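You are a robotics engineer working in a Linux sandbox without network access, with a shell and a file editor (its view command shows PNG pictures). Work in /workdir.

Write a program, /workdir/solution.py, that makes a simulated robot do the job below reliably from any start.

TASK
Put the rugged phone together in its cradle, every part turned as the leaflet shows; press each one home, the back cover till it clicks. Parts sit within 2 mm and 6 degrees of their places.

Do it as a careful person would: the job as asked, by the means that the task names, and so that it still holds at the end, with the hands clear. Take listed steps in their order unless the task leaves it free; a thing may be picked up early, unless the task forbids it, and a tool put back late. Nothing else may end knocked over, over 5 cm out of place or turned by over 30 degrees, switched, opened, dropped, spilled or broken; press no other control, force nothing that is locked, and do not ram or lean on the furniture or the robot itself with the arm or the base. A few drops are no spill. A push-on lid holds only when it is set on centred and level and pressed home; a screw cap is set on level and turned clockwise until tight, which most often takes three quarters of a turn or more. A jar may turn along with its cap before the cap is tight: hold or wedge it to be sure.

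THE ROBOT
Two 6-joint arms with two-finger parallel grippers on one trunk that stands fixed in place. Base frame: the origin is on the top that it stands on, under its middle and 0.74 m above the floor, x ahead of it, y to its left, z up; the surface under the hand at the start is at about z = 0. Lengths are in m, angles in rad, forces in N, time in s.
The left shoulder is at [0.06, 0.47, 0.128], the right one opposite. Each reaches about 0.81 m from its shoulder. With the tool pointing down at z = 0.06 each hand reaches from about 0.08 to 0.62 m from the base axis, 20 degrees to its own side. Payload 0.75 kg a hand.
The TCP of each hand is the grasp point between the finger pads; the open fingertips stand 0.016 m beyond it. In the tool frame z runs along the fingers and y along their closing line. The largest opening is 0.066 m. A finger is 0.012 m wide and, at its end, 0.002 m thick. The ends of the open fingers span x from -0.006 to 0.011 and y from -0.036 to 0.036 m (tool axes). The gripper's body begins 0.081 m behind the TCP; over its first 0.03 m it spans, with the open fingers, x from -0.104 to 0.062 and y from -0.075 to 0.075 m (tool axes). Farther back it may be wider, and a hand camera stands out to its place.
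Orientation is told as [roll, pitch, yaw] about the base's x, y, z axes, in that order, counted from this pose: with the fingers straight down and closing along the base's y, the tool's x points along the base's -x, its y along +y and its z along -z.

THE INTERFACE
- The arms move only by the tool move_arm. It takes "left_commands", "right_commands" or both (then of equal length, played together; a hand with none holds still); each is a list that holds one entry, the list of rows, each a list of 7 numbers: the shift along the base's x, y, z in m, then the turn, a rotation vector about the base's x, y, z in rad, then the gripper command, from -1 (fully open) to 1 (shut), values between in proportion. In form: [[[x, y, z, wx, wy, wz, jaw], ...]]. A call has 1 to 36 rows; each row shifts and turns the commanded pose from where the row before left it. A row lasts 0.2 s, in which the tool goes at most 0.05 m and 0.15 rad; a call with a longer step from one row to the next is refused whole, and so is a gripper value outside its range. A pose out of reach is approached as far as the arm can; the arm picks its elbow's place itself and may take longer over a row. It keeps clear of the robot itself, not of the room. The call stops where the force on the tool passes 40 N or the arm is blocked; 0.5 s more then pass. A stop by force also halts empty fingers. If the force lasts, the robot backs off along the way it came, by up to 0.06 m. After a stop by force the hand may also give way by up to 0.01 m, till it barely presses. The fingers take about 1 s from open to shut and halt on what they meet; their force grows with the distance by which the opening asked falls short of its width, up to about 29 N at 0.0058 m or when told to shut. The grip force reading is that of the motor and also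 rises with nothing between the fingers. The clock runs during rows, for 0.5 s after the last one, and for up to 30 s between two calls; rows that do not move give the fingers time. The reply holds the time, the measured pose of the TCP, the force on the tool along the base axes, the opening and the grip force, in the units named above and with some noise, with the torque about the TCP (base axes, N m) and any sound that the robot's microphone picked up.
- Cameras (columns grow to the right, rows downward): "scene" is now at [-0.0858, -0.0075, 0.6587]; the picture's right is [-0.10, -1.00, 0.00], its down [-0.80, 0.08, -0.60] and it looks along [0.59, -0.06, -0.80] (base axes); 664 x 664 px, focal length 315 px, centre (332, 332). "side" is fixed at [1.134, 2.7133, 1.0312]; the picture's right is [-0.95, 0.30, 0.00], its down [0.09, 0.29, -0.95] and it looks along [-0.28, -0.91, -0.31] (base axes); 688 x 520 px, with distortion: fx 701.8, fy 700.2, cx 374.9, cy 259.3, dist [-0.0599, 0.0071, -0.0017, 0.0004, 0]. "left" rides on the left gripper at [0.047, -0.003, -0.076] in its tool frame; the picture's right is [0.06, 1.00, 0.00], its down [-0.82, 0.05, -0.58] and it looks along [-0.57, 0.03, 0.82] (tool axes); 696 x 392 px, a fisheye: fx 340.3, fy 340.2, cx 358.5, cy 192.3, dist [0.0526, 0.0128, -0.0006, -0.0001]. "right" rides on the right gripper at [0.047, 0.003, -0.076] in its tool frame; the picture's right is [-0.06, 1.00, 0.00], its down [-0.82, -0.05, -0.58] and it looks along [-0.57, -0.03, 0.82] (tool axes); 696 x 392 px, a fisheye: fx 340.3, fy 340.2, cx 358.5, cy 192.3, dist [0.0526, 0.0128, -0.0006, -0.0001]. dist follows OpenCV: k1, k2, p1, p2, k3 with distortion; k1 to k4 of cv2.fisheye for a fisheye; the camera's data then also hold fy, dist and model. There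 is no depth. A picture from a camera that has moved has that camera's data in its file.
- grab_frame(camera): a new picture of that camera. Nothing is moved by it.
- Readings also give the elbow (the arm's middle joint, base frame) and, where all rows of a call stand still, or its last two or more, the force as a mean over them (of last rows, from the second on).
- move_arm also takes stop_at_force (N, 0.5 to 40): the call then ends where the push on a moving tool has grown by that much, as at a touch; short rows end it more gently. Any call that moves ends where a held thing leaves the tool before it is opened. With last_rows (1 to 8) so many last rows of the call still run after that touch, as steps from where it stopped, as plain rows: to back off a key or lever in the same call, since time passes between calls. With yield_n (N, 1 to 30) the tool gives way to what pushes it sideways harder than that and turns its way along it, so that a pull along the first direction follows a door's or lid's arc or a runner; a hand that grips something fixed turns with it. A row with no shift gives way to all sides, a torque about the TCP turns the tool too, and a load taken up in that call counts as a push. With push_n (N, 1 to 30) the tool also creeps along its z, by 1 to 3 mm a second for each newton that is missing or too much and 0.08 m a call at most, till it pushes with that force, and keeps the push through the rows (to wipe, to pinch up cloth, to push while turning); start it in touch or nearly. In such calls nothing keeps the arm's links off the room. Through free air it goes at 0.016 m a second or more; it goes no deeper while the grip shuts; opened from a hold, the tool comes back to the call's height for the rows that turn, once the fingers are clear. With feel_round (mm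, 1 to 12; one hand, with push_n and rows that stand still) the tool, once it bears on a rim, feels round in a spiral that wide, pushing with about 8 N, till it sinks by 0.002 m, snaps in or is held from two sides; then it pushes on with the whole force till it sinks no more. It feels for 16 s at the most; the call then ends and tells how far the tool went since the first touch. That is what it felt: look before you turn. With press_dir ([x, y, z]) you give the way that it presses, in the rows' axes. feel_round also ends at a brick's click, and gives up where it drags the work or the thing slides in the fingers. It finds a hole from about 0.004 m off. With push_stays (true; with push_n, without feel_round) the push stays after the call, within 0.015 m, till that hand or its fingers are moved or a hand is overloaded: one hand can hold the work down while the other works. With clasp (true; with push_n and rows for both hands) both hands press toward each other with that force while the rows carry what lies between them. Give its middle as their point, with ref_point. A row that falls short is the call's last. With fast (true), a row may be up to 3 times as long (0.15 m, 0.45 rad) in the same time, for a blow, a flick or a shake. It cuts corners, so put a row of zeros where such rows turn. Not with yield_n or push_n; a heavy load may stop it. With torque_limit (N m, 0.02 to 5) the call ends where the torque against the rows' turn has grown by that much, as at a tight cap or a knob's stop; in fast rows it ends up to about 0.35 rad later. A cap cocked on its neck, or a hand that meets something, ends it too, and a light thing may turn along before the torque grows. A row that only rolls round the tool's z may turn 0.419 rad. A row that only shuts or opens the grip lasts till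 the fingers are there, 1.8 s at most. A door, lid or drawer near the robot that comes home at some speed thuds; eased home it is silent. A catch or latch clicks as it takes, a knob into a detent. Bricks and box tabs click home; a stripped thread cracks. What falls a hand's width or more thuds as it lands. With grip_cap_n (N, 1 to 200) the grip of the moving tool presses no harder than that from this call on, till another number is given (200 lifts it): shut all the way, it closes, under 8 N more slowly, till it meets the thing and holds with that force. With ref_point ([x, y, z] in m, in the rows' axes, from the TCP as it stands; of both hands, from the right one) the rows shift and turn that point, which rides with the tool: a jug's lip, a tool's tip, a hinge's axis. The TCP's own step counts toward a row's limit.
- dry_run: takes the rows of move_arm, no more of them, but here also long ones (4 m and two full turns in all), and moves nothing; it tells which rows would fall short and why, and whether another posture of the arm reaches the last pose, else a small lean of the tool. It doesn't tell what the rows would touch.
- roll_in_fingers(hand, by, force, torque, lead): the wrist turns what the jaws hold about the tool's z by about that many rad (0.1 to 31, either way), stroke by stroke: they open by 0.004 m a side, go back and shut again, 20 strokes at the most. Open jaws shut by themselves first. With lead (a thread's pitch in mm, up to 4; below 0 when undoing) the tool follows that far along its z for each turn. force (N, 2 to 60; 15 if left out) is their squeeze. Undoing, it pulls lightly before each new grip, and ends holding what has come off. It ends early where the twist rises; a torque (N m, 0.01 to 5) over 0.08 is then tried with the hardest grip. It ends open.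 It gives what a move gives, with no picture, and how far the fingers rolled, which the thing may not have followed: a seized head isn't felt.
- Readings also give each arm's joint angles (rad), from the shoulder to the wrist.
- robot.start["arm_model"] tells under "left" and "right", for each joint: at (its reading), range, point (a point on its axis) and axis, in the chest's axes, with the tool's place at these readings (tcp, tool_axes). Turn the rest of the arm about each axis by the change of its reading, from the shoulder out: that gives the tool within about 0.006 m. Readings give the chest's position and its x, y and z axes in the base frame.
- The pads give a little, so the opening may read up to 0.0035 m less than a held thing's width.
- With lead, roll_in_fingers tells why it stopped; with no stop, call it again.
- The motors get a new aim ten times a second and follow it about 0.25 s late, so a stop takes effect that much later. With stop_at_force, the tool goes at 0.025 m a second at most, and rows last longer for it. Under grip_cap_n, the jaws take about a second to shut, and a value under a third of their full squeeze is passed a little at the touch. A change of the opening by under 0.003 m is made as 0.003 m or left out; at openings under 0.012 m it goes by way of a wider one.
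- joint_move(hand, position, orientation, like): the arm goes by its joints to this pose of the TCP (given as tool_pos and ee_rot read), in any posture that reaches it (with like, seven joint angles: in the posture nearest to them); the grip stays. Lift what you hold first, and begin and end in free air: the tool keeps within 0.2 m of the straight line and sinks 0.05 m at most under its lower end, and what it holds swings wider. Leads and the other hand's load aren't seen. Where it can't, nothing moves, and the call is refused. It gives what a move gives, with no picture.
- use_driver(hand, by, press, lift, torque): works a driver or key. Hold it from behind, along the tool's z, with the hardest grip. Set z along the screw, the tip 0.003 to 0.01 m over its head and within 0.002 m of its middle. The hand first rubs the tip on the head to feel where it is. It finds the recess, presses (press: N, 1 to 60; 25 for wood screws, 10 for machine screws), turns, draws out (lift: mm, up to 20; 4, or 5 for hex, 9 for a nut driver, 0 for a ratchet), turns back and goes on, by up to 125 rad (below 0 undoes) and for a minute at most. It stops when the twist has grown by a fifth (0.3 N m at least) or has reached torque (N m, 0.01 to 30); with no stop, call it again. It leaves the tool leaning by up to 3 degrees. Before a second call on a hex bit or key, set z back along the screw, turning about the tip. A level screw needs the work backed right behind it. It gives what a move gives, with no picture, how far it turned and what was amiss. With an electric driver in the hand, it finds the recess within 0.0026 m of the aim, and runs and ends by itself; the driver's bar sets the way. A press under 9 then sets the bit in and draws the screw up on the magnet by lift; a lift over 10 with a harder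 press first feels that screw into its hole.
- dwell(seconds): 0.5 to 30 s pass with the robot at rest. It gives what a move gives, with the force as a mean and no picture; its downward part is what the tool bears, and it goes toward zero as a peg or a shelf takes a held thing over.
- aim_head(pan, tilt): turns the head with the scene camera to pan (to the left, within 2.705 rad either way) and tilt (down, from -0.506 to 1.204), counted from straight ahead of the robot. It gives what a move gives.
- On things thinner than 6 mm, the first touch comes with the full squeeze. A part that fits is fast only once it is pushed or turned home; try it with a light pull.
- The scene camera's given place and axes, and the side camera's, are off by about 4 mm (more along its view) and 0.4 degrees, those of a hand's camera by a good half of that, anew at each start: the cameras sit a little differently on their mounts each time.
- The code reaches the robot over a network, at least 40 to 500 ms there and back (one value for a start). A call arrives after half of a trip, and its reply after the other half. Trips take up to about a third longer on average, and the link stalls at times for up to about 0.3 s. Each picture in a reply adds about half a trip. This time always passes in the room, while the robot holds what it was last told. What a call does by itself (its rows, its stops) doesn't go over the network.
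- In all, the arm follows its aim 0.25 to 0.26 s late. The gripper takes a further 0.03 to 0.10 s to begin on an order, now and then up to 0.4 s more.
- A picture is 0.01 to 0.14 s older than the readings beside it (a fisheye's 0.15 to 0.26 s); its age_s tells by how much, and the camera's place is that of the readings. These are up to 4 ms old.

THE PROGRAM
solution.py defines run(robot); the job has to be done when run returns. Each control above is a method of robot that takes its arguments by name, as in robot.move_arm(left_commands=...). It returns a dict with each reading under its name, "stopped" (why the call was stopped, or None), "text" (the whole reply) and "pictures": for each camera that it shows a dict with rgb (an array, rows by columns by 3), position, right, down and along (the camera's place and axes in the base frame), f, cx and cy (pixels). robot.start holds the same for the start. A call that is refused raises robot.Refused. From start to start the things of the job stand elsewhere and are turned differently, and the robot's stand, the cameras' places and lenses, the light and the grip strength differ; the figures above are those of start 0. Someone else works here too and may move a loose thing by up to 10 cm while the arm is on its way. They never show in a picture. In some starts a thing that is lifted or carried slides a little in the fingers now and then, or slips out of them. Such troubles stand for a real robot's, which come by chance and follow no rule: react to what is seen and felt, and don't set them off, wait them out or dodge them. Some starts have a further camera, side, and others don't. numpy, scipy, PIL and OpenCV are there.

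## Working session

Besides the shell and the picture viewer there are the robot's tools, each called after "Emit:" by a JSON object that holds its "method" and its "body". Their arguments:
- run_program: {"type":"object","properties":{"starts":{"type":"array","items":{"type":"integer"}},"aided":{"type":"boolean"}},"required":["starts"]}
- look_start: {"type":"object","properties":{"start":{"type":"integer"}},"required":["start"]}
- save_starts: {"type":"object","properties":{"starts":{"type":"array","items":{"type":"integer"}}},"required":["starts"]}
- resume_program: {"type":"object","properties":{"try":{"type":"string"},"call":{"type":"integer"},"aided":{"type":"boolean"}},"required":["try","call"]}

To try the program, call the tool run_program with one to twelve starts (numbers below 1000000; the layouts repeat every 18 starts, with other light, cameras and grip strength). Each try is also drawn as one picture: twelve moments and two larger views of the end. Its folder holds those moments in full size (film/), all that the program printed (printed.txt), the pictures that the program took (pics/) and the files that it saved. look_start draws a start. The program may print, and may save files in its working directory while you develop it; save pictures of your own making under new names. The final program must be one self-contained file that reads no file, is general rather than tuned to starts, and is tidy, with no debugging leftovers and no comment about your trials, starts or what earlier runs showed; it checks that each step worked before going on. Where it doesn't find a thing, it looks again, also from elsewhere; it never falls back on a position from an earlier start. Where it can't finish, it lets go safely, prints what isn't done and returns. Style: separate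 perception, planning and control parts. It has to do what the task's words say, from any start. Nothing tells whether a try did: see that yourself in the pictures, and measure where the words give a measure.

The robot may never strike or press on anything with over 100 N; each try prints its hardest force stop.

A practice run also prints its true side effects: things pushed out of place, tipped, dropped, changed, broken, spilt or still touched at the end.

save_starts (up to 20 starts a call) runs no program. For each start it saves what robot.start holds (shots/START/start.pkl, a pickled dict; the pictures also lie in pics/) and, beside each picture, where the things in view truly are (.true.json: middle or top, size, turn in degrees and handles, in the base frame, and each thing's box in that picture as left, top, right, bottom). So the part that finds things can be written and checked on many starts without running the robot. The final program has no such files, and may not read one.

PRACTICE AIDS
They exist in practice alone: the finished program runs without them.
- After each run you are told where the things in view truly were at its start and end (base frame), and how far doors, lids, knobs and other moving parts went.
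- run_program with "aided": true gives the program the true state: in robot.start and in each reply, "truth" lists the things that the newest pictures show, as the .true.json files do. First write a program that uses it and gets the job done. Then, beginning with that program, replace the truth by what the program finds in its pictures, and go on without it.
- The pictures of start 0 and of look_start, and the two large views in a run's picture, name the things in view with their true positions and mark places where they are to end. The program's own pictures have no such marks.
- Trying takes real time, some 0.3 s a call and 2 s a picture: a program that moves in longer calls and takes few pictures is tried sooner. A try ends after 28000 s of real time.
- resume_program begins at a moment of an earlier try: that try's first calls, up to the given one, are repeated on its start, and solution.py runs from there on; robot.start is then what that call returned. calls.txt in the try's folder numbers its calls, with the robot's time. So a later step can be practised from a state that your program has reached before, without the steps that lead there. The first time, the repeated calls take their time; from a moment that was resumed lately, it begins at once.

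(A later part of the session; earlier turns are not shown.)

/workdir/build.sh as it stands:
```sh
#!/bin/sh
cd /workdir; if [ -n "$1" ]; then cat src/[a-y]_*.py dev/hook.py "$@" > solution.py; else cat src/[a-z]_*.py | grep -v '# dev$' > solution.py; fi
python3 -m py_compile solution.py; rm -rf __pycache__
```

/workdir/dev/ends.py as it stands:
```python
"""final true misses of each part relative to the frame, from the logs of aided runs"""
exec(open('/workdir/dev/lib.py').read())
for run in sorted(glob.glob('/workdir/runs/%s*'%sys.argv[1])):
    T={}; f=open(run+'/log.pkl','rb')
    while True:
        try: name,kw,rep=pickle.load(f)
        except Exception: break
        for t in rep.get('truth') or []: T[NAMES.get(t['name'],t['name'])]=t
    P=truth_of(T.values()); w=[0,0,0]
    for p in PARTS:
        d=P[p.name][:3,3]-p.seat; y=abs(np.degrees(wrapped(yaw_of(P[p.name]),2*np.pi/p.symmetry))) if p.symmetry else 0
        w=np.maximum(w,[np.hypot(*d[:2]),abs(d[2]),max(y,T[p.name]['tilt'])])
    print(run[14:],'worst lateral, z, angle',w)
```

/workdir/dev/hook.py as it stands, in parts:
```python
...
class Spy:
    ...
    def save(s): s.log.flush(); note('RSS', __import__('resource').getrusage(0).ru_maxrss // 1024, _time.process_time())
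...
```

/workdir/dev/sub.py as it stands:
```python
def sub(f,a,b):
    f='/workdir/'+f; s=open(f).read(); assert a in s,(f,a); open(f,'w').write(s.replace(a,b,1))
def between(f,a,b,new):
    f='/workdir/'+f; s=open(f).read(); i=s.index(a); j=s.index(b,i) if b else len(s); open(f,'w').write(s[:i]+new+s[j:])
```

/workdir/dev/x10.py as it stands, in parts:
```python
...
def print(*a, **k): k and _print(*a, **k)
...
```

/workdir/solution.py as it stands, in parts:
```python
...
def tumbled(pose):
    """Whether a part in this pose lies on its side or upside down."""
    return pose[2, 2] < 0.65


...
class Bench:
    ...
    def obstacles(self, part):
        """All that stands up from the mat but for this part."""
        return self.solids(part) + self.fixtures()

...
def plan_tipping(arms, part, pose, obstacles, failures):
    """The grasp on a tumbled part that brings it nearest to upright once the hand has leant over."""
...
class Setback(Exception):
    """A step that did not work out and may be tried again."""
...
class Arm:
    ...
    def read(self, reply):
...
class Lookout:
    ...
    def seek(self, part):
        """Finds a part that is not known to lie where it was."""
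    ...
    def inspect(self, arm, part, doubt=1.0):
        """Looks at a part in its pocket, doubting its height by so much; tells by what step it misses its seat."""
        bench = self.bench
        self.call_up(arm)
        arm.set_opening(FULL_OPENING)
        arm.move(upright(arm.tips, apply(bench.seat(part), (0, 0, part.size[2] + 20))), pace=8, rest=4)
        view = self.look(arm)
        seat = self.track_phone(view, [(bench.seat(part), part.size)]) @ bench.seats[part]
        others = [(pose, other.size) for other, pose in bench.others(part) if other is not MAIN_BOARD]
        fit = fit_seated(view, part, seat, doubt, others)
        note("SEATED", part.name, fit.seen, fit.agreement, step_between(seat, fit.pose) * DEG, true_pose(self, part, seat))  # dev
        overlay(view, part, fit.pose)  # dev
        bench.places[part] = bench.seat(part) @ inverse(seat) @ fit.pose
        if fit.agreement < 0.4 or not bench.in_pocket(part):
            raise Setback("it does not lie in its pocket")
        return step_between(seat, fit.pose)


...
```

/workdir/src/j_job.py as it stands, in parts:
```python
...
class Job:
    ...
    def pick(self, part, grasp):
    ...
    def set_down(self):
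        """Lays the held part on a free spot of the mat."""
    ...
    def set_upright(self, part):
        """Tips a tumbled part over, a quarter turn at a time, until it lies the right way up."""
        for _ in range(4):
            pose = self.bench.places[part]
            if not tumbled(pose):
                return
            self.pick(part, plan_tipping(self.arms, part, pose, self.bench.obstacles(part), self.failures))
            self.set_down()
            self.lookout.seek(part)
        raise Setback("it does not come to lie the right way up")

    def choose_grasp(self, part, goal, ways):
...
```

Emit:
{"method": "run_program", "body": {"starts": [54,1017,1051,1099,1024,1078], "aided": true}}

```text
start 54: the program ran to its end; ended at 1634 s after 1700 calls; force stops 0; side effects: none; picture: runs/044_start54/film.png
truly, at the start (base frame, m): phone main board middle [0.43, 0.185, 0.02], turned -82.0 degrees; earpiece middle [0.295, 0.245, 0.021], turned -15.0 degrees; earphone socket middle [0.27, -0.14, 0.021], turned -76.0 degrees; loudspeaker middle [0.34, -0.13, 0.021], turned -20.0 degrees; coin motor middle [0.43, -0.075, 0.021], turned -90.0 degrees; rugged battery middle [0.44, -0.005, 0.021], turned -85.0 degrees; shield can middle [0.455, 0.115, 0.02], turned -100.0 degrees; card reader middle [0.43, 0.065, 0.02], turned -78.0 degrees; storage module middle [0.45, 0.245, 0.02], turned -10.0 degrees; main camera middle [0.33, 0.17, 0.022], turned -75.0 degrees; wide camera middle [0.37, 0.235, 0.022], turned -102.0 degrees; front camera middle [0.265, 0.18, 0.021], turned -70.0 degrees; charging board middle [0.435, -0.135, 0.021], turned -100.0 degrees; back cover middle [0.332, -0.258, 0.02], turned -179.0 degrees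; phone frame middle [0.31, 0.02, 0.014], turned -90.0 degrees; phone work board middle [0.355, 0.02, 0.009], turned -90.0 degrees
truly, at the end (base frame, m): phone main board middle [0.309, 0.065, 0.017], turned -90.0 degrees; earpiece middle [0.283, 0.092, 0.018], turned -90.0 degrees; earphone socket middle [0.286, -0.053, 0.018], turned -90.0 degrees; loudspeaker middle [0.325, -0.035, 0.018], turned -90.0 degrees; coin motor middle [0.293, -0.034, 0.018], turned -90.0 degrees; rugged battery middle [0.31, 0.012, 0.018], turned -90.0 degrees; shield can middle [0.326, 0.066, 0.021], turned -90.0 degrees; card reader middle [0.307, 0.066, 0.021], turned -90.0 degrees; storage module middle [0.29, 0.066, 0.021], turned -91.0 degrees; main camera middle [0.334, 0.092, 0.019], turned -90.0 degrees; wide camera middle [0.315, 0.092, 0.019], turned -90.0 degrees; front camera middle [0.299, 0.092, 0.018], turned -90.0 degrees; charging board middle [0.319, -0.053, 0.018], turned -90.0 degrees; back cover middle [0.309, 0.02, 0.026], turned -90.0 degrees; yellow small plug middle [0.256, 0.401, 0.009], turned 90.0 degrees; blue flat plug middle [0.263, 0.439, 0.009], turned 90.0 degrees

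start 1017: the program ran to its end; ended at 1441 s after 906 calls; force stops 0; side effects: none; picture: runs/044_start1017/film.png
truly, at the start (base frame, m): phone main board middle [0.38, 0.185, 0.02], turned -82.0 degrees; earpiece middle [0.245, 0.245, 0.021], turned -15.0 degrees; earphone socket middle [0.22, -0.14, 0.021], turned -76.0 degrees; loudspeaker middle [0.29, -0.13, 0.021], turned -20.0 degrees; coin motor middle [0.38, -0.075, 0.021], turned -90.0 degrees; rugged battery middle [0.39, -0.005, 0.021], turned -85.0 degrees; shield can middle [0.405, 0.115, 0.02], turned -100.0 degrees; card reader middle [0.38, 0.065, 0.02], turned -78.0 degrees; storage module middle [0.4, 0.245, 0.02], turned -10.0 degrees; main camera middle [0.28, 0.17, 0.022], turned -75.0 degrees; wide camera middle [0.32, 0.235, 0.022], turned -102.0 degrees; front camera middle [0.215, 0.18, 0.021], turned -70.0 degrees; charging board middle [0.385, -0.135, 0.021], turned -100.0 degrees; back cover middle [0.202, -0.26, 0.02], turned -130.0 degrees; phone work board middle [0.305, 0.02, 0.009], turned -90.0 degrees; phone frame middle [0.26, 0.02, 0.014], turned -90.0 degrees
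truly, at the end (base frame, m): phone main board middle [0.259, 0.065, 0.017], turned -90.0 degrees; earpiece middle [0.233, 0.092, 0.018], turned -90.0 degrees; earphone socket middle [0.237, -0.053, 0.018], turned -90.0 degrees; loudspeaker middle [0.277, -0.034, 0.018], turned -90.0 degrees; coin motor middle [0.244, -0.034, 0.018], turned -90.0 degrees; rugged battery middle [0.26, 0.013, 0.018], turned -89.0 degrees; shield can middle [0.276, 0.067, 0.021], turned -88.0 degrees; card reader middle [0.257, 0.067, 0.021], turned -90.0 degrees; storage module middle [0.24, 0.066, 0.021], turned -90.0 degrees; wide camera middle [0.266, 0.092, 0.019], turned -90.0 degrees; front camera middle [0.25, 0.092, 0.018], turned -90.0 degrees; charging board middle [0.271, -0.053, 0.018], turned -90.0 degrees; back cover middle [0.26, 0.02, 0.026], turned -90.0 degrees; yellow small plug middle [0.206, 0.401, 0.009], turned 90.0 degrees; blue flat plug middle [0.214, 0.439, 0.009], turned 90.0 degrees; yellow lead middle [0.347, 0.401, 0.007]

start 1051: the program ran to its end; ended at 1405 s after 951 calls; force stops 0; side effects: none; picture: runs/044_start1051/film.png
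truly, at the start (base frame, m): phone main board middle [0.38, 0.185, 0.02], turned -82.0 degrees; earpiece middle [0.245, 0.245, 0.021], turned -15.0 degrees; earphone socket middle [0.22, -0.14, 0.021], turned -76.0 degrees; loudspeaker middle [0.29, -0.13, 0.021], turned -20.0 degrees; coin motor middle [0.38, -0.075, 0.021], turned -90.0 degrees; rugged battery middle [0.39, -0.005, 0.021], turned -85.0 degrees; shield can middle [0.405, 0.115, 0.02], turned -100.0 degrees; card reader middle [0.38, 0.065, 0.02], turned -78.0 degrees; storage module middle [0.4, 0.245, 0.02], turned -10.0 degrees; main camera middle [0.28, 0.17, 0.022], turned -75.0 degrees; wide camera middle [0.32, 0.235, 0.022], turned -102.0 degrees; front camera middle [0.215, 0.18, 0.021], turned -70.0 degrees; charging board middle [0.385, -0.135, 0.021], turned -100.0 degrees; back cover middle [0.209, -0.244, 0.02], turned 155.0 degrees; phone work board middle [0.305, 0.02, 0.009], turned -90.0 degrees; phone frame middle [0.26, 0.02, 0.014], turned -90.0 degrees
truly, at the end (base frame, m): phone main board middle [0.26, 0.065, 0.017], turned -90.0 degrees; earpiece middle [0.233, 0.092, 0.018], turned -89.0 degrees; earphone socket middle [0.237, -0.053, 0.018], turned -90.0 degrees; loudspeaker middle [0.276, -0.034, 0.018], turned -90.0 degrees; coin motor middle [0.244, -0.034, 0.018], turned -90.0 degrees; rugged battery middle [0.26, 0.012, 0.018], turned -90.0 degrees; shield can middle [0.277, 0.067, 0.021], turned -90.0 degrees; card reader middle [0.258, 0.066, 0.021], turned -89.0 degrees; storage module middle [0.241, 0.066, 0.021], turned -90.0 degrees; main camera middle [0.285, 0.092, 0.019], turned -90.0 degrees; wide camera middle [0.266, 0.092, 0.019], turned -90.0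 degrees; front camera middle [0.25, 0.092, 0.018], turned -89.0 degrees; charging board middle [0.271, -0.053, 0.018], turned -90.0 degrees; back cover middle [0.26, 0.02, 0.026], turned -89.0 degrees; yellow small plug middle [0.206, 0.401, 0.009], turned 90.0 degrees; blue flat plug middle [0.213, 0.439, 0.009], turned 90.0 degrees
Setback with the main board: the left arm was stopped: stopped in row 7 (left hand): the held thing left the tool; the commanded pose is now the measured one.

start 1099: the program ran to its end; ended at 1531 s after 905 calls; force stops 0; side effects: none; picture: runs/044_start1099/film.png
truly, at the start (base frame, m): phone main board middle [0.38, 0.185, 0.02], turned -82.0 degrees; earpiece middle [0.245, 0.245, 0.021], turned -15.0 degrees; earphone socket middle [0.22, -0.14, 0.021], turned -76.0 degrees; loudspeaker middle [0.29, -0.13, 0.021], turned -20.0 degrees; coin motor middle [0.38, -0.075, 0.021], turned -90.0 degrees; rugged battery middle [0.39, -0.005, 0.021], turned -85.0 degrees; shield can middle [0.405, 0.115, 0.02], turned -100.0 degrees; card reader middle [0.38, 0.065, 0.02], turned -78.0 degrees; storage module middle [0.4, 0.245, 0.02], turned -10.0 degrees; main camera middle [0.28, 0.17, 0.022], turned -75.0 degrees; wide camera middle [0.32, 0.235, 0.022], turned -102.0 degrees; front camera middle [0.215, 0.18, 0.021], turned -70.0 degrees; charging board middle [0.385, -0.135, 0.021], turned -100.0 degrees; back cover middle [0.205, -0.264, 0.02], turned -130.0 degrees; phone work board middle [0.305, 0.02, 0.009], turned -90.0 degrees; phone frame middle [0.26, 0.02, 0.014], turned -90.0 degrees
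truly, at the end (base frame, m): phone main board middle [0.26, 0.065, 0.017], turned -90.0 degrees; earpiece middle [0.234, 0.091, 0.018], turned -90.0 degrees; earphone socket middle [0.237, -0.054, 0.018], turned -90.0 degrees; loudspeaker middle [0.277, -0.035, 0.018], turned -90.0 degrees; coin motor middle [0.244, -0.035, 0.018], turned -92.0 degrees; rugged battery middle [0.26, 0.012, 0.018], turned -90.0 degrees; shield can middle [0.277, 0.066, 0.021], turned -89.0 degrees; card reader middle [0.258, 0.066, 0.021], turned -89.0 degrees; storage module middle [0.241, 0.066, 0.021], turned -89.0 degrees; wide camera middle [0.266, 0.092, 0.019], turned -90.0 degrees; front camera middle [0.25, 0.092, 0.018], turned -90.0 degrees; charging board middle [0.271, -0.054, 0.018], turned -90.0 degrees; back cover middle [0.26, 0.02, 0.026], turned -89.0 degrees; yellow small plug middle [0.206, 0.401, 0.009], turned 90.0 degrees; blue flat plug middle [0.213, 0.439, 0.009], turned 90.0 degrees; yellow lead middle [0.347, 0.401, 0.007]

start 1024: the program ran to its end; ended at 1730 s after 1046 calls; force stops 0; side effects: none; picture: runs/044_start1024/film.png
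truly, at the start (base frame, m): phone main board middle [0.43, 0.185, 0.02], turned -82.0 degrees; earpiece middle [0.295, 0.245, 0.021], turned -15.0 degrees; earphone socket middle [0.27, -0.14, 0.021], turned -76.0 degrees; loudspeaker middle [0.34, -0.13, 0.021], turned -20.0 degrees; coin motor middle [0.43, -0.075, 0.021], turned -90.0 degrees; rugged battery middle [0.44, -0.005, 0.021], turned -85.0 degrees; shield can middle [0.455, 0.115, 0.02], turned -100.0 degrees; card reader middle [0.43, 0.065, 0.02], turned -78.0 degrees; storage module middle [0.45, 0.245, 0.02], turned -10.0 degrees; main camera middle [0.33, 0.17, 0.022], turned -75.0 degrees; wide camera middle [0.37, 0.235, 0.022], turned -102.0 degrees; front camera middle [0.265, 0.18, 0.021], turned -70.0 degrees; charging board middle [0.435, -0.135, 0.021], turned -100.0 degrees; back cover middle [0.37, -0.235, 0.02], turned 0.0 degrees; phone frame middle [0.31, 0.02, 0.014], turned -90.0 degrees; phone work board middle [0.355, 0.02, 0.009], turned -90.0 degrees
truly, at the end (base frame, m): phone main board middle [0.31, 0.065, 0.017], turned -91.0 degrees; earpiece middle [0.285, 0.092, 0.018], turned -90.0 degrees; earphone socket middle [0.286, -0.053, 0.018], turned -91.0 degrees; loudspeaker middle [0.325, -0.035, 0.018], turned -91.0 degrees; coin motor middle [0.293, -0.034, 0.018], turned -90.0 degrees; rugged battery middle [0.31, 0.013, 0.018], turned -91.0 degrees; shield can middle [0.327, 0.066, 0.021], turned -90.0 degrees; card reader middle [0.308, 0.067, 0.021], turned -90.0 degrees; storage module middle [0.291, 0.067, 0.021], turned -90.0 degrees; main camera middle [0.336, 0.092, 0.019], turned -91.0 degrees; wide camera middle [0.317, 0.092, 0.019], turned -91.0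 degrees; front camera middle [0.301, 0.092, 0.018], turned -91.0 degrees; charging board middle [0.319, -0.053, 0.018], turned -91.0 degrees; back cover middle [0.31, 0.02, 0.026], turned -91.0 degrees; yellow small plug middle [0.256, 0.401, 0.009], turned 90.0 degrees; blue flat plug middle [0.263, 0.439, 0.009], turned 90.0 degrees

start 1078: the program ran to its end; ended at 1552 s after 1054 calls; force stops 0; side effects: none; picture: runs/044_start1078/film.png
truly, at the start (base frame, m): phone main board middle [0.43, 0.185, 0.02], turned -82.0 degrees; earpiece middle [0.295, 0.245, 0.021], turned -15.0 degrees; earphone socket middle [0.27, -0.14, 0.021], turned -76.0 degrees; loudspeaker middle [0.34, -0.13, 0.021], turned -20.0 degrees; coin motor middle [0.43, -0.075, 0.021], turned -90.0 degrees; rugged battery middle [0.44, -0.005, 0.021], turned -85.0 degrees; shield can middle [0.455, 0.115, 0.02], turned -100.0 degrees; card reader middle [0.43, 0.065, 0.02], turned -78.0 degrees; storage module middle [0.45, 0.245, 0.02], turned -10.0 degrees; main camera middle [0.33, 0.17, 0.022], turned -75.0 degrees; wide camera middle [0.37, 0.235, 0.022], turned -102.0 degrees; front camera middle [0.265, 0.18, 0.021], turned -70.0 degrees; charging board middle [0.435, -0.135, 0.021], turned -100.0 degrees; back cover middle [0.37, -0.235, 0.02], turned 0.0 degrees; phone frame middle [0.31, 0.02, 0.014], turned -90.0 degrees; phone work board middle [0.355, 0.02, 0.009], turned -90.0 degrees
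truly, at the end (base frame, m): phone main board middle [0.309, 0.065, 0.017], turned -89.0 degrees; earpiece middle [0.283, 0.092, 0.018], turned -89.0 degrees; earphone socket middle [0.287, -0.053, 0.018], turned -89.0 degrees; loudspeaker middle [0.327, -0.034, 0.018], turned -89.0 degrees; coin motor middle [0.294, -0.034, 0.018], turned -89.0 degrees; rugged battery middle [0.31, 0.013, 0.018], turned -89.0 degrees; shield can middle [0.326, 0.067, 0.021], turned -89.0 degrees; card reader middle [0.307, 0.066, 0.021], turned -89.0 degrees; storage module middle [0.29, 0.066, 0.021], turned -89.0 degrees; wide camera middle [0.316, 0.092, 0.019], turned -89.0 degrees; front camera middle [0.3, 0.092, 0.018], turned -90.0 degrees; charging board middle [0.321, -0.053, 0.018], turned -90.0 degrees; back cover middle [0.31, 0.02, 0.026], turned -90.0 degrees; yellow small plug middle [0.256, 0.401, 0.009], turned 90.0 degrees; blue flat plug middle [0.263, 0.439, 0.009], turned 90.0 degrees; yellow lead middle [0.397, 0.401, 0.007]
```

```bash
cd /workdir; python3 dev/summ.py 044 1 | cut -c1-230; python3 dev/ends.py 044 | tail -8 | cut -c1-200; awk '$1>=480 && $1<=700' runs/038_start52/notes.txt | grep -E "SEEK|DROPPED|SETBACK| pick | laid " | sed -E 's/ +/ /g; s/\(array//; s/tilt//' | cut -c1-120
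```

```text
044_start1017 storagemod 137 slid 1.22 1.37 [ 0.05  0.05 -0.37  0.    4.15 -0.02]
044_start1017 backcov 878 slid 1.02 1.17 [ 0.11  0.11 -0.38  0.17  0.02  0.08]
044_start1024 222 set down [-50.  85.  10.]
044_start1024 shieldcan 320 slid 0.95 1.24 [ 0.08  0.   -0.61  0.02 -3.52 -0.11]
044_start1024 backcov 999 slid 0.96 1.14 [-0.25  0.06 -0.41  0.1   0.2   0.27]
044_start1024 backcov 1009 slid 0.99 1.1 [-0.06 -0.06 -0.41 -0.05 -0.25  0.1 ]
044_start1024 backcov 1020 slid 0.99 1.11 [ 0.   -0.07 -0.42 -0.05 -0.38  0.04]
044_start1051 80 SETBACK main board the left arm was stopped: stopped in row 7 (left hand): the held thing left the tool; the commanded pose is now the measured one
044_start1051 91 SEEK main board 3 1.63 [-161.5   119.24   17.38] 0.6 (array([ 0.5 , -0.24, -0.38, -0.2 ]), 'tilt', 0)
044_start1051 cardrea 224 slid 0.8 1.06 [-1.07 -0.   -0.15  0.01 -2.78 -0.05]
044_start1051 cardrea 235 slid 0.79 1.05 [-1.1  -0.   -0.13  0.02 -2.28 -0.11]
044_start1051 backcov 920 slid 1.15 1.3 [ 0.58 -0.08 -0.39  0.16  0.25  0.03]
044_start1051 backcov 925 slid 1.01 1.22 [ 0.67  0.02 -0.39  0.18  0.26 -0.04]
044_start1078 185 set down [-50.  85.  10.]
044_start1078 maincam 431 slid 1.03 1.16 [-0.25  0.1   0.09  0.02  3.71 -0.02]
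044_start1099 cardrea 213 slid 1.01 1.19 [ 0.43  0.    0.35 -0.    4.02  0.02]
044_start1099 backcov 857 slid 1.11 1.27 [-0.03  0.02 -0.37  0.15 -0.03  0.05]
044_start1099 backcov 878 slid 1.14 1.26 [ 0.02  0.01 -0.37  0.14 -0.08  0.06]
044_start54 cardrea 471 slid 0.76 1.17 [-1.43 -0.    0.11  0.01  5.13 -0.05]
044_start54 471 set down [-50.  85.  10.]
044_start54 loudspeaker 1398 slid 1.02 1.23 [-0.05 -0.06  1.54 -0.04 -0.18  0.11]
- | cradle 0.76..0.81 first 0.94..0.99 rss 245.00..254.00 cpu 122.41..143.30
mainboa | npick 7 like 0.82..0.86 loc 0.74..0.87 mark 0.60..0.70 dmark 0.51..0.59 ngate 9 hold 0.98..1.11 nDEPTH 6 seated 0.73..0.85 off 0.09..0.62 felt -0.24..0.60 vis -0.20..0.76 tilt 0.14..1.01
storagemod | npick 6 like 0.62..0.84 loc 0.78..1.00 mark 0.75..0.86 dmark -0.04..0.02 ngate 6 hold 0.85..1.42 nDEPTH 6 seated 0.75..0.85 off 0.26..0.51
cardrea | npick 9 like 0.90..0.93 loc 0.79..1.00 mark 0.50..0.72 dmark 0.00..0.00 ngate 20 hold 0.76..1.28 nDEPTH 6 seated 0.71..0.85 off 0.11..0.50
shieldcan | npick 6 like 0.92..0.95 loc 0.89..1.00 mark 0.70..0.83 dmark 0.00..0.00 ngate 7 hold 0.95..1.30 nDEPTH 7 seated 0.61..0.73 off 0.34..0.59 nFELT 2
widecam | npick 6 like 0.91..0.92 loc 0.93..1.00 mark 0.87..0.92 dmark 0.00..0.00 ngate 7 hold 1.04..1.43 nDEPTH 6 nFELT 1
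maincam | npick 6 like 0.91..0.94 loc 0.85..1.00 mark 0.88..0.91 dmark 0.00..0.00 ngate 6 hold 0.95..1.36 nDEPTH 6 nFELT 1
earpiece | npick 6 like 0.86..0.90 loc 0.87..1.00 mark 0.71..0.90 dmark 0.00..0.00 ngate 7 hold 1.00..1.40 nDEPTH 6 seated 0.93..1.00 off 0.01..0.39 felt -0.65..-0.20 vis -0.52..0.12 tilt 0.09..1.49
frontcam | npick 6 like 0.93..0.95 loc 0.83..1.00 mark 0.85..0.91 dmark 0.00..0.00 ngate 7 hold 1.13..1.44 nDEPTH 6
earphonesoc | npick 6 like 0.91..0.93 loc 0.90..1.00 mark 0.82..0.90 dmark 0.00..0.00 ngate 6 hold 1.31..1.39 nDEPTH 6 seated 0.97..0.99 off 0.07..0.49 felt -0.29..0.07 vis -0.29..0.57 tilt 0.45..1.49
chargingboa | npick 6 like 0.78..0.81 loc 0.68..0.95 mark 0.76..0.79 dmark 0.35..0.39 ngate 8 hold 0.79..1.09 nDEPTH 12 nFELT 6 seated 0.62..0.73 off 0.23..0.42
coinmot | npick 6 like 0.84..0.89 loc 0.83..1.00 mark 0.65..0.84 dmark 0.00..0.00 ngate 12 hold 0.98..1.35 nDEPTH 6 seated 0.89..1.00 off 0.10..0.68 felt -0.81..-0.27 vis -0.27..0.10 tilt 0.08..0.75
loudspeaker | npick 6 like 0.83..0.86 loc 0.79..0.94 mark 0.86..0.90 dmark 0.00..0.00 ngate 6 hold 0.96..1.37 nDEPTH 6 seated 0.77..0.90 off 0.07..0.91 felt -0.43..-0.15 vis 0.05..0.90 tilt 0.18..1.59
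battery | npick 6 like 0.71..0.75 loc 0.73..0.98 mark 0.12..0.45 dmark 0.19..0.44 ngate 13 hold 0.81..1.15 nDEPTH 6 seated 0.56..1.00 off 0.18..1.23 felt -0.71..0.10 vis 0.34..1.24 tilt 0.36..1.40 nFELT 1
backcov | npick 6 like 0.80..0.84 loc 0.90..0.99 mark 0.78..0.90 dmark 0.31..0.45 ngate 6 hold 0.72..1.35 nDEPTH 6 nFELT 1
044_start1017 worst lateral, z, angle [1.12 0.3  2.  ]
044_start1024 worst lateral, z, angle [1.12 0.3  1.  ]
044_start1051 worst lateral, z, angle [1.12 0.3  1.  ]
044_start1078 worst lateral, z, angle [1.12 0.3  1.  ]
044_start1099 worst lateral, z, angle [1.12 0.3  1.  ]
044_start54 worst lateral, z, angle [1.12 0.3  1.  ]
514 laid [-0.32 0.44 0.09 0.33 0.49 -0.51] [-1.3 -0.13 3.6 ]
526 SEEK card reader 3 1.52 [-108.38 51.84 15.87] 89.16 ([-0.62, 2.16, -5.87, 1.14]), '', 90)
526 pick card reader left [ 0. 0.86 -0.52] 180 14
561 laid [ 0.68 -0.94 -0.38 -0.63 -0.02 -0.08] [0.69 0.31 4.3 ]
573 SEEK card reader 3 1.63 [-125.78 55.11 14.91] 1.43 ([-0.22, -0.11, -4.91, -2.23]), '', 180)
573 pick card reader left [0. 0.53 0.85] 180 14
606 laid [ 2.21 0.27 0.02 -0.47 -0.12 -0.03] [-0.38 -1.01 4.6 ]
618 SEEK card reader 3 1.49 [-125.89 51.9 16.19] 89.07 ([-1.11, 2.1 , -6.19, 1.95]), '', 90)
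618 pick card reader left [ 0. 0.86 -0.52] 180 14
654 laid [ 1.69 0.41 -0.04 -0.48 -0.2 0.16] [-1.46 -1.83 7.8 ]
666 SEEK card reader 3 1.78 [-125.44 53.87 10.23] 1.68 ([-0.56, 0.13, -0.23, -0.35]), '', 0)
666 SETBACK card reader it does not come to lie the right way up
674 SEEK card reader 3 1.78 [-125.7 54.24 10.48] 3.34 ([ -0.3 , -0.24, -0.48, 179.83]), '', 0)
676 pick card reader left [ 0. 0. -1.] (0, 0) 14
```

```bash
cd /workdir && python3 - <<'E'
exec(open('dev/sub.py').read())
sub('src/j_job.py','''        for _ in range(4):
            pose = self.bench.places[part]
            if not tumbled(pose):
                return
            self.pick(part, plan_tipping(self.arms, part, pose, self.bench.obstacles(part), self.failures))
            self.set_down()
            self.lookout.seek(part)
        raise Setback("it does not come to lie the right way up")
''','''        bench = self.bench
        for _ in range(4):
            if tumbled(bench.places[part]):
                self.pick(part, plan_tipping(self.arms, part, bench.places[part], bench.obstacles(part), self.failures))
                self.set_down()
                self.lookout.seek(part)
        if tumbled(bench.places[part]):
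            raise Setback("it does not come to lie the right way up")
''')
E
./build.sh && cp solution.py keep/final_v3.py && cp -r src keep/src_v3 && awk 'length>120' solution.py | wc -l; grep -n -i -E "note\(|overlay|checkpoint|carry\(|truth|# dev" solution.py; diff keep/final_v2.py solution.py | grep -c '^[<>]'; md5sum solution.py
```

```text
0
70
d4acaa244d116b6d9029974816ee92e8  solution.py
```

Emit:
{"method": "run_program", "body": {"starts": [300,301,302,303,304,305]}}

```text
start 300: the program ran to its end; ended at 1435 s after 974 calls; force stops 0; side effects: none; picture: runs/045_start300/film.png
truly, at the start (base frame, m): phone main board middle [0.38, 0.185, 0.02], turned -82.0 degrees; earpiece middle [0.245, 0.245, 0.021], turned -15.0 degrees; earphone socket middle [0.22, -0.14, 0.021], turned -76.0 degrees; loudspeaker middle [0.29, -0.13, 0.021], turned -20.0 degrees; coin motor middle [0.38, -0.075, 0.021], turned -90.0 degrees; rugged battery middle [0.39, -0.005, 0.021], turned -85.0 degrees; shield can middle [0.405, 0.115, 0.02], turned -100.0 degrees; card reader middle [0.38, 0.065, 0.02], turned -78.0 degrees; storage module middle [0.4, 0.245, 0.02], turned -10.0 degrees; main camera middle [0.28, 0.17, 0.022], turned -75.0 degrees; wide camera middle [0.32, 0.235, 0.022], turned -102.0 degrees; front camera middle [0.215, 0.18, 0.021], turned -70.0 degrees; charging board middle [0.385, -0.135, 0.021], turned -100.0 degrees; back cover middle [0.236, -0.269, 0.02], turned -115.0 degrees; phone work board middle [0.305, 0.02, 0.009], turned -90.0 degrees; phone frame middle [0.26, 0.02, 0.014], turned -90.0 degrees
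truly, at the end (base frame, m): phone main board middle [0.259, 0.065, 0.017], turned -90.0 degrees; earpiece middle [0.233, 0.092, 0.018], turned -90.0 degrees; earphone socket middle [0.237, -0.053, 0.018], turned -90.0 degrees; loudspeaker middle [0.277, -0.034, 0.018], turned -90.0 degrees; coin motor middle [0.244, -0.034, 0.018], turned -90.0 degrees; rugged battery middle [0.26, 0.012, 0.018], turned -89.0 degrees; shield can middle [0.276, 0.066, 0.021], turned -89.0 degrees; card reader middle [0.257, 0.066, 0.021], turned -89.0 degrees; storage module middle [0.24, 0.066, 0.021], turned -89.0 degrees; wide camera middle [0.265, 0.092, 0.019], turned -89.0 degrees; front camera middle [0.249, 0.092, 0.018], turned -89.0 degrees; charging board middle [0.271, -0.053, 0.018], turned -90.0 degrees; back cover middle [0.26, 0.02, 0.026], turned -90.0 degrees; yellow small plug middle [0.206, 0.401, 0.009], turned 90.0 degrees; blue flat plug middle [0.214, 0.439, 0.009], turned 90.0 degrees; yellow lead middle [0.347, 0.401, 0.007]
The phone is together: every part is home and the back cover has clicked.

start 301: the program ran to its end; ended at 1535 s after 963 calls; force stops 0; side effects: none; picture: runs/045_start301/film.png
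truly, at the start (base frame, m): phone main board middle [0.38, 0.185, 0.02], turned -82.0 degrees; earpiece middle [0.245, 0.245, 0.021], turned -15.0 degrees; earphone socket middle [0.22, -0.14, 0.021], turned -76.0 degrees; loudspeaker middle [0.29, -0.13, 0.021], turned -20.0 degrees; coin motor middle [0.38, -0.075, 0.021], turned -90.0 degrees; rugged battery middle [0.39, -0.005, 0.021], turned -85.0 degrees; shield can middle [0.405, 0.115, 0.02], turned -100.0 degrees; card reader middle [0.38, 0.065, 0.02], turned -78.0 degrees; storage module middle [0.4, 0.245, 0.02], turned -10.0 degrees; main camera middle [0.28, 0.17, 0.022], turned -75.0 degrees; wide camera middle [0.32, 0.235, 0.022], turned -102.0 degrees; front camera middle [0.215, 0.18, 0.021], turned -70.0 degrees; charging board middle [0.385, -0.135, 0.021], turned -100.0 degrees; back cover middle [0.195, -0.25, 0.02], turned 153.0 degrees; phone work board middle [0.305, 0.02, 0.009], turned -90.0 degrees; phone frame middle [0.26, 0.02, 0.014], turned -90.0 degrees
truly, at the end (base frame, m): phone main board middle [0.26, 0.065, 0.017], turned -90.0 degrees; earpiece middle [0.233, 0.092, 0.018], turned -90.0 degrees; earphone socket middle [0.237, -0.053, 0.018], turned -89.0 degrees; loudspeaker middle [0.277, -0.034, 0.018], turned -90.0 degrees; coin motor middle [0.244, -0.034, 0.018], turned -90.0 degrees; rugged battery middle [0.26, 0.013, 0.018], turned -90.0 degrees; shield can middle [0.277, 0.067, 0.021], turned -90.0 degrees; card reader middle [0.258, 0.067, 0.021], turned -90.0 degrees; storage module middle [0.241, 0.067, 0.021], turned -89.0 degrees; wide camera middle [0.266, 0.092, 0.019], turned -89.0 degrees; front camera middle [0.25, 0.092, 0.018], turned -89.0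 degrees; charging board middle [0.271, -0.053, 0.018], turned -90.0 degrees; back cover middle [0.26, 0.02, 0.026], turned -89.0 degrees; yellow small plug middle [0.206, 0.401, 0.009], turned 90.0 degrees; blue flat plug middle [0.213, 0.439, 0.009], turned 90.0 degrees; yellow lead middle [0.347, 0.401, 0.007]
Setback with the charging board: the right arm was stopped: stopped in row 8 (right hand): the held thing left the tool; the commanded pose is now the measured one.
The phone is together: every part is home and the back cover has clicked.

start 302: the program ran to its end; ended at 1614 s after 929 calls; force stops 0; side effects: none; picture: runs/045_start302/film.png
truly, at the start (base frame, m): phone main board middle [0.38, 0.185, 0.02], turned -82.0 degrees; earpiece middle [0.245, 0.245, 0.021], turned -15.0 degrees; earphone socket middle [0.22, -0.14, 0.021], turned -76.0 degrees; loudspeaker middle [0.29, -0.13, 0.021], turned -20.0 degrees; coin motor middle [0.38, -0.075, 0.021], turned -90.0 degrees; rugged battery middle [0.39, -0.005, 0.021], turned -85.0 degrees; shield can middle [0.405, 0.115, 0.02], turned -100.0 degrees; card reader middle [0.38, 0.065, 0.02], turned -78.0 degrees; storage module middle [0.4, 0.245, 0.02], turned -10.0 degrees; main camera middle [0.28, 0.17, 0.022], turned -75.0 degrees; wide camera middle [0.32, 0.235, 0.022], turned -102.0 degrees; front camera middle [0.215, 0.18, 0.021], turned -70.0 degrees; charging board middle [0.385, -0.135, 0.021], turned -100.0 degrees; back cover middle [0.303, -0.284, 0.02], turned -8.0 degrees; phone work board middle [0.305, 0.02, 0.009], turned -90.0 degrees; phone frame middle [0.26, 0.02, 0.014], turned -90.0 degrees
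truly, at the end (base frame, m): phone main board middle [0.26, 0.065, 0.017], turned -90.0 degrees; earpiece middle [0.234, 0.092, 0.018], turned -90.0 degrees; earphone socket middle [0.236, -0.053, 0.018], turned -90.0 degrees; loudspeaker middle [0.276, -0.035, 0.018], turned -90.0 degrees; coin motor middle [0.243, -0.035, 0.018], turned -90.0 degrees; rugged battery middle [0.26, 0.012, 0.018], turned -90.0 degrees; shield can middle [0.277, 0.066, 0.021], turned -90.0 degrees; card reader middle [0.258, 0.066, 0.021], turned -90.0 degrees; storage module middle [0.241, 0.066, 0.021], turned -90.0 degrees; main camera middle [0.285, 0.092, 0.019], turned -91.0 degrees; wide camera middle [0.266, 0.092, 0.019], turned -90.0 degrees; front camera middle [0.25, 0.092, 0.018], turned -91.0 degrees; charging board middle [0.27, -0.054, 0.018], turned -90.0 degrees; back cover middle [0.26, 0.02, 0.026], turned -90.0 degrees; yellow small plug middle [0.206, 0.401, 0.009], turned 90.0 degrees; blue flat plug middle [0.213, 0.439, 0.009], turned 90.0 degrees
The phone is together: every part is home and the back cover has clicked.

start 303: the program ran to its end; ended at 1422 s after 1022 calls; force stops 0; side effects: none; picture: runs/045_start303/film.png
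truly, at the start (base frame, m): phone main board middle [0.43, 0.185, 0.02], turned -82.0 degrees; earpiece middle [0.295, 0.245, 0.021], turned -15.0 degrees; earphone socket middle [0.27, -0.14, 0.021], turned -76.0 degrees; loudspeaker middle [0.34, -0.13, 0.021], turned -20.0 degrees; coin motor middle [0.43, -0.075, 0.021], turned -90.0 degrees; rugged battery middle [0.44, -0.005, 0.021], turned -85.0 degrees; shield can middle [0.455, 0.115, 0.02], turned -100.0 degrees; card reader middle [0.43, 0.065, 0.02], turned -78.0 degrees; storage module middle [0.45, 0.245, 0.02], turned -10.0 degrees; main camera middle [0.33, 0.17, 0.022], turned -75.0 degrees; wide camera middle [0.37, 0.235, 0.022], turned -102.0 degrees; front camera middle [0.265, 0.18, 0.021], turned -70.0 degrees; charging board middle [0.435, -0.135, 0.021], turned -100.0 degrees; back cover middle [0.269, -0.228, 0.02], turned 171.0 degrees; phone frame middle [0.31, 0.02, 0.014], turned -90.0 degrees; phone work board middle [0.355, 0.02, 0.009], turned -90.0 degrees
truly, at the end (base frame, m): phone main board middle [0.311, 0.065, 0.017], turned -90.0 degrees; earpiece middle [0.285, 0.092, 0.018], turned -91.0 degrees; earphone socket middle [0.286, -0.053, 0.018], turned -90.0 degrees; loudspeaker middle [0.326, -0.035, 0.018], turned -90.0 degrees; coin motor middle [0.293, -0.034, 0.018], turned -90.0 degrees; rugged battery middle [0.31, 0.013, 0.018], turned -90.0 degrees; shield can middle [0.328, 0.067, 0.021], turned -91.0 degrees; card reader middle [0.309, 0.067, 0.021], turned -91.0 degrees; storage module middle [0.292, 0.067, 0.021], turned -90.0 degrees; wide camera middle [0.317, 0.092, 0.019], turned -91.0 degrees; front camera middle [0.301, 0.092, 0.018], turned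 -90.0 degrees; charging board middle [0.32, -0.053, 0.018], turned -90.0 degrees; back cover middle [0.31, 0.02, 0.026], turned -90.0 degrees; yellow small plug middle [0.256, 0.401, 0.009], turned 90.0 degrees; blue flat plug middle [0.264, 0.439, 0.009], turned 90.0 degrees; yellow lead middle [0.397, 0.401, 0.007]
The phone is together: every part is home and the back cover has clicked.

start 304: the program ran to its end; ended at 1711 s after 1037 calls; force stops 0; side effects: none; picture: runs/045_start304/film.png
truly, at the start (base frame, m): phone main board middle [0.43, 0.185, 0.02], turned -82.0 degrees; earpiece middle [0.295, 0.245, 0.021], turned -15.0 degrees; earphone socket middle [0.27, -0.14, 0.021], turned -76.0 degrees; loudspeaker middle [0.34, -0.13, 0.021], turned -20.0 degrees; coin motor middle [0.43, -0.075, 0.021], turned -90.0 degrees; rugged battery middle [0.44, -0.005, 0.021], turned -85.0 degrees; shield can middle [0.455, 0.115, 0.02], turned -100.0 degrees; card reader middle [0.43, 0.065, 0.02], turned -78.0 degrees; storage module middle [0.45, 0.245, 0.02], turned -10.0 degrees; main camera middle [0.33, 0.17, 0.022], turned -75.0 degrees; wide camera middle [0.37, 0.235, 0.022], turned -102.0 degrees; front camera middle [0.265, 0.18, 0.021], turned -70.0 degrees; charging board middle [0.435, -0.135, 0.021], turned -100.0 degrees; back cover middle [0.37, -0.235, 0.02], turned 0.0 degrees; phone frame middle [0.31, 0.02, 0.014], turned -90.0 degrees; phone work board middle [0.355, 0.02, 0.009], turned -90.0 degrees
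truly, at the end (base frame, m): phone main board middle [0.31, 0.064, 0.017], turned -90.0 degrees; earpiece middle [0.284, 0.091, 0.018], turned -90.0 degrees; earphone socket middle [0.287, -0.054, 0.018], turned -90.0 degrees; loudspeaker middle [0.327, -0.035, 0.018], turned -90.0 degrees; coin motor middle [0.294, -0.035, 0.018], turned -90.0 degrees; rugged battery middle [0.31, 0.012, 0.018], turned -90.0 degrees; shield can middle [0.327, 0.066, 0.021], turned -90.0 degrees; card reader middle [0.308, 0.066, 0.021], turned -90.0 degrees; storage module middle [0.291, 0.066, 0.021], turned -90.0 degrees; main camera middle [0.335, 0.092, 0.019], turned -90.0 degrees; wide camera middle [0.316, 0.092, 0.019], turned -90.0 degrees; front camera middle [0.3, 0.092, 0.018], turned -89.0 degrees; charging board middle [0.32, -0.054, 0.018], turned -90.0 degrees; back cover middle [0.31, 0.02, 0.026], turned -90.0 degrees; yellow small plug middle [0.256, 0.401, 0.009], turned 90.0 degrees; blue flat plug middle [0.264, 0.439, 0.009], turned 90.0 degrees
The phone is together: every part is home and the back cover has clicked.

start 305: the program ran to its end; ended at 1772 s after 1155 calls; force stops 0; side effects: none; picture: runs/045_start305/film.png
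truly, at the start (base frame, m): phone main board middle [0.38, 0.185, 0.02], turned -82.0 degrees; earpiece middle [0.245, 0.245, 0.021], turned -15.0 degrees; earphone socket middle [0.22, -0.14, 0.021], turned -76.0 degrees; loudspeaker middle [0.29, -0.13, 0.021], turned -20.0 degrees; coin motor middle [0.38, -0.075, 0.021], turned -90.0 degrees; rugged battery middle [0.39, -0.005, 0.021], turned -85.0 degrees; shield can middle [0.405, 0.115, 0.02], turned -100.0 degrees; card reader middle [0.38, 0.065, 0.02], turned -78.0 degrees; storage module middle [0.4, 0.245, 0.02], turned -10.0 degrees; main camera middle [0.28, 0.17, 0.022], turned -75.0 degrees; wide camera middle [0.32, 0.235, 0.022], turned -102.0 degrees; front camera middle [0.215, 0.18, 0.021], turned -70.0 degrees; charging board middle [0.385, -0.135, 0.021], turned -100.0 degrees; back cover middle [0.235, -0.213, 0.02], turned -174.0 degrees; phone work board middle [0.305, 0.02, 0.009], turned -90.0 degrees; phone frame middle [0.26, 0.02, 0.014], turned -90.0 degrees
truly, at the end (base frame, m): phone main board middle [0.26, 0.065, 0.017], turned -90.0 degrees; earpiece middle [0.234, 0.091, 0.018], turned -90.0 degrees; earphone socket middle [0.237, -0.053, 0.018], turned -90.0 degrees; loudspeaker middle [0.276, -0.035, 0.018], turned -90.0 degrees; coin motor middle [0.244, -0.035, 0.018], turned -90.0 degrees; rugged battery middle [0.261, 0.012, 0.018], turned -90.0 degrees; shield can middle [0.277, 0.066, 0.021], turned -90.0 degrees; card reader middle [0.258, 0.066, 0.021], turned -90.0 degrees; storage module middle [0.241, 0.066, 0.021], turned -90.0 degrees; wide camera middle [0.266, 0.092, 0.019], turned -89.0 degrees; front camera middle [0.25, 0.092, 0.018], turned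 -89.0 degrees; charging board middle [0.271, -0.054, 0.018], turned -90.0 degrees; back cover middle [0.26, 0.02, 0.026], turned -90.0 degrees; yellow small plug middle [0.206, 0.401, 0.009], turned 90.0 degrees; yellow lead middle [0.347, 0.401, 0.007]; blue flat plug middle [0.213, 0.439, 0.009], turned 90.0 degrees
Setback with the main board: the left arm was stopped: stopped in row 7 (left hand): the held thing left the tool; the commanded pose is now the measured one.
Setback with the back cover: it does not show where it was.
The phone is together: every part is home and the back cover has clicked.
```

```bash
cd /workdir && md5sum solution.py keep/final_v3.py && ls runs | tail -10 && ls runs/045_start300 && ls runs/045_start300/pics | tail -12
```

```text
d4acaa244d116b6d9029974816ee92e8  solution.py
d4acaa244d116b6d9029974816ee92e8  keep/final_v3.py
044_start1051
044_start1078
044_start1099
044_start54
045_start300
045_start301
045_start302
045_start303
045_start304
045_start305
calls.txt
film
film.png
pics
printed.txt
solution.py
965_right.json
965_right.png
973_left.json
973_left.png
978_right.json
978_right.png
985_right.json
985_right.png
994_right.json
994_right.png
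998_right.json
998_right.png
```

```bash
cd /workdir && python3 - <<'E'
import glob,os,re
from PIL import Image, ImageDraw
ims=[]
for s in range(300,306):
    fs=sorted(glob.glob(f'runs/045_start{s}/pics/*_left.png'),key=lambda f:int(os.path.basename(f).split('_')[0]))
    print(s,[os.path.basename(f) for f in fs[-6:]])
    for f in fs[-2:]:
        im=Image.open(f).convert('RGB'); d=ImageDraw.Draw(im); d.text((5,5),f'{s} {os.path.basename(f)}',fill=(255,255,0)); ims.append(im)
W,H=ims[0].size
m=Image.new('RGB',(W*2,H*6))
for i,im in enumerate(ims): m.paste(im,((i%2)*W,(i//2)*H))
m.save('/tmp/m300.png')
E
cat runs/045_start300/printed.txt | tail -40
```

```text
300 ['917_left.png', '935_left.png', '951_left.png', '953_left.png', '955_left.png', '973_left.png']
301 ['500_left.png', '503_left.png', '513_left.png', '929_left.png', '931_left.png', '949_left.png']
302 ['862_left.png', '879_left.png', '894_left.png', '896_left.png', '898_left.png', '916_left.png']
303 ['955_left.png', '971_left.png', '987_left.png', '989_left.png', '991_left.png', '1009_left.png']
304 ['992_left.png', '1007_left.png', '1029_left.png', '1031_left.png', '1033_left.png', '1050_left.png']
305 ['600_left.png', '603_left.png', '614_left.png', '1106_left.png', '1108_left.png', '1126_left.png']
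The phone is together: every part is home and the back cover has clicked.
```

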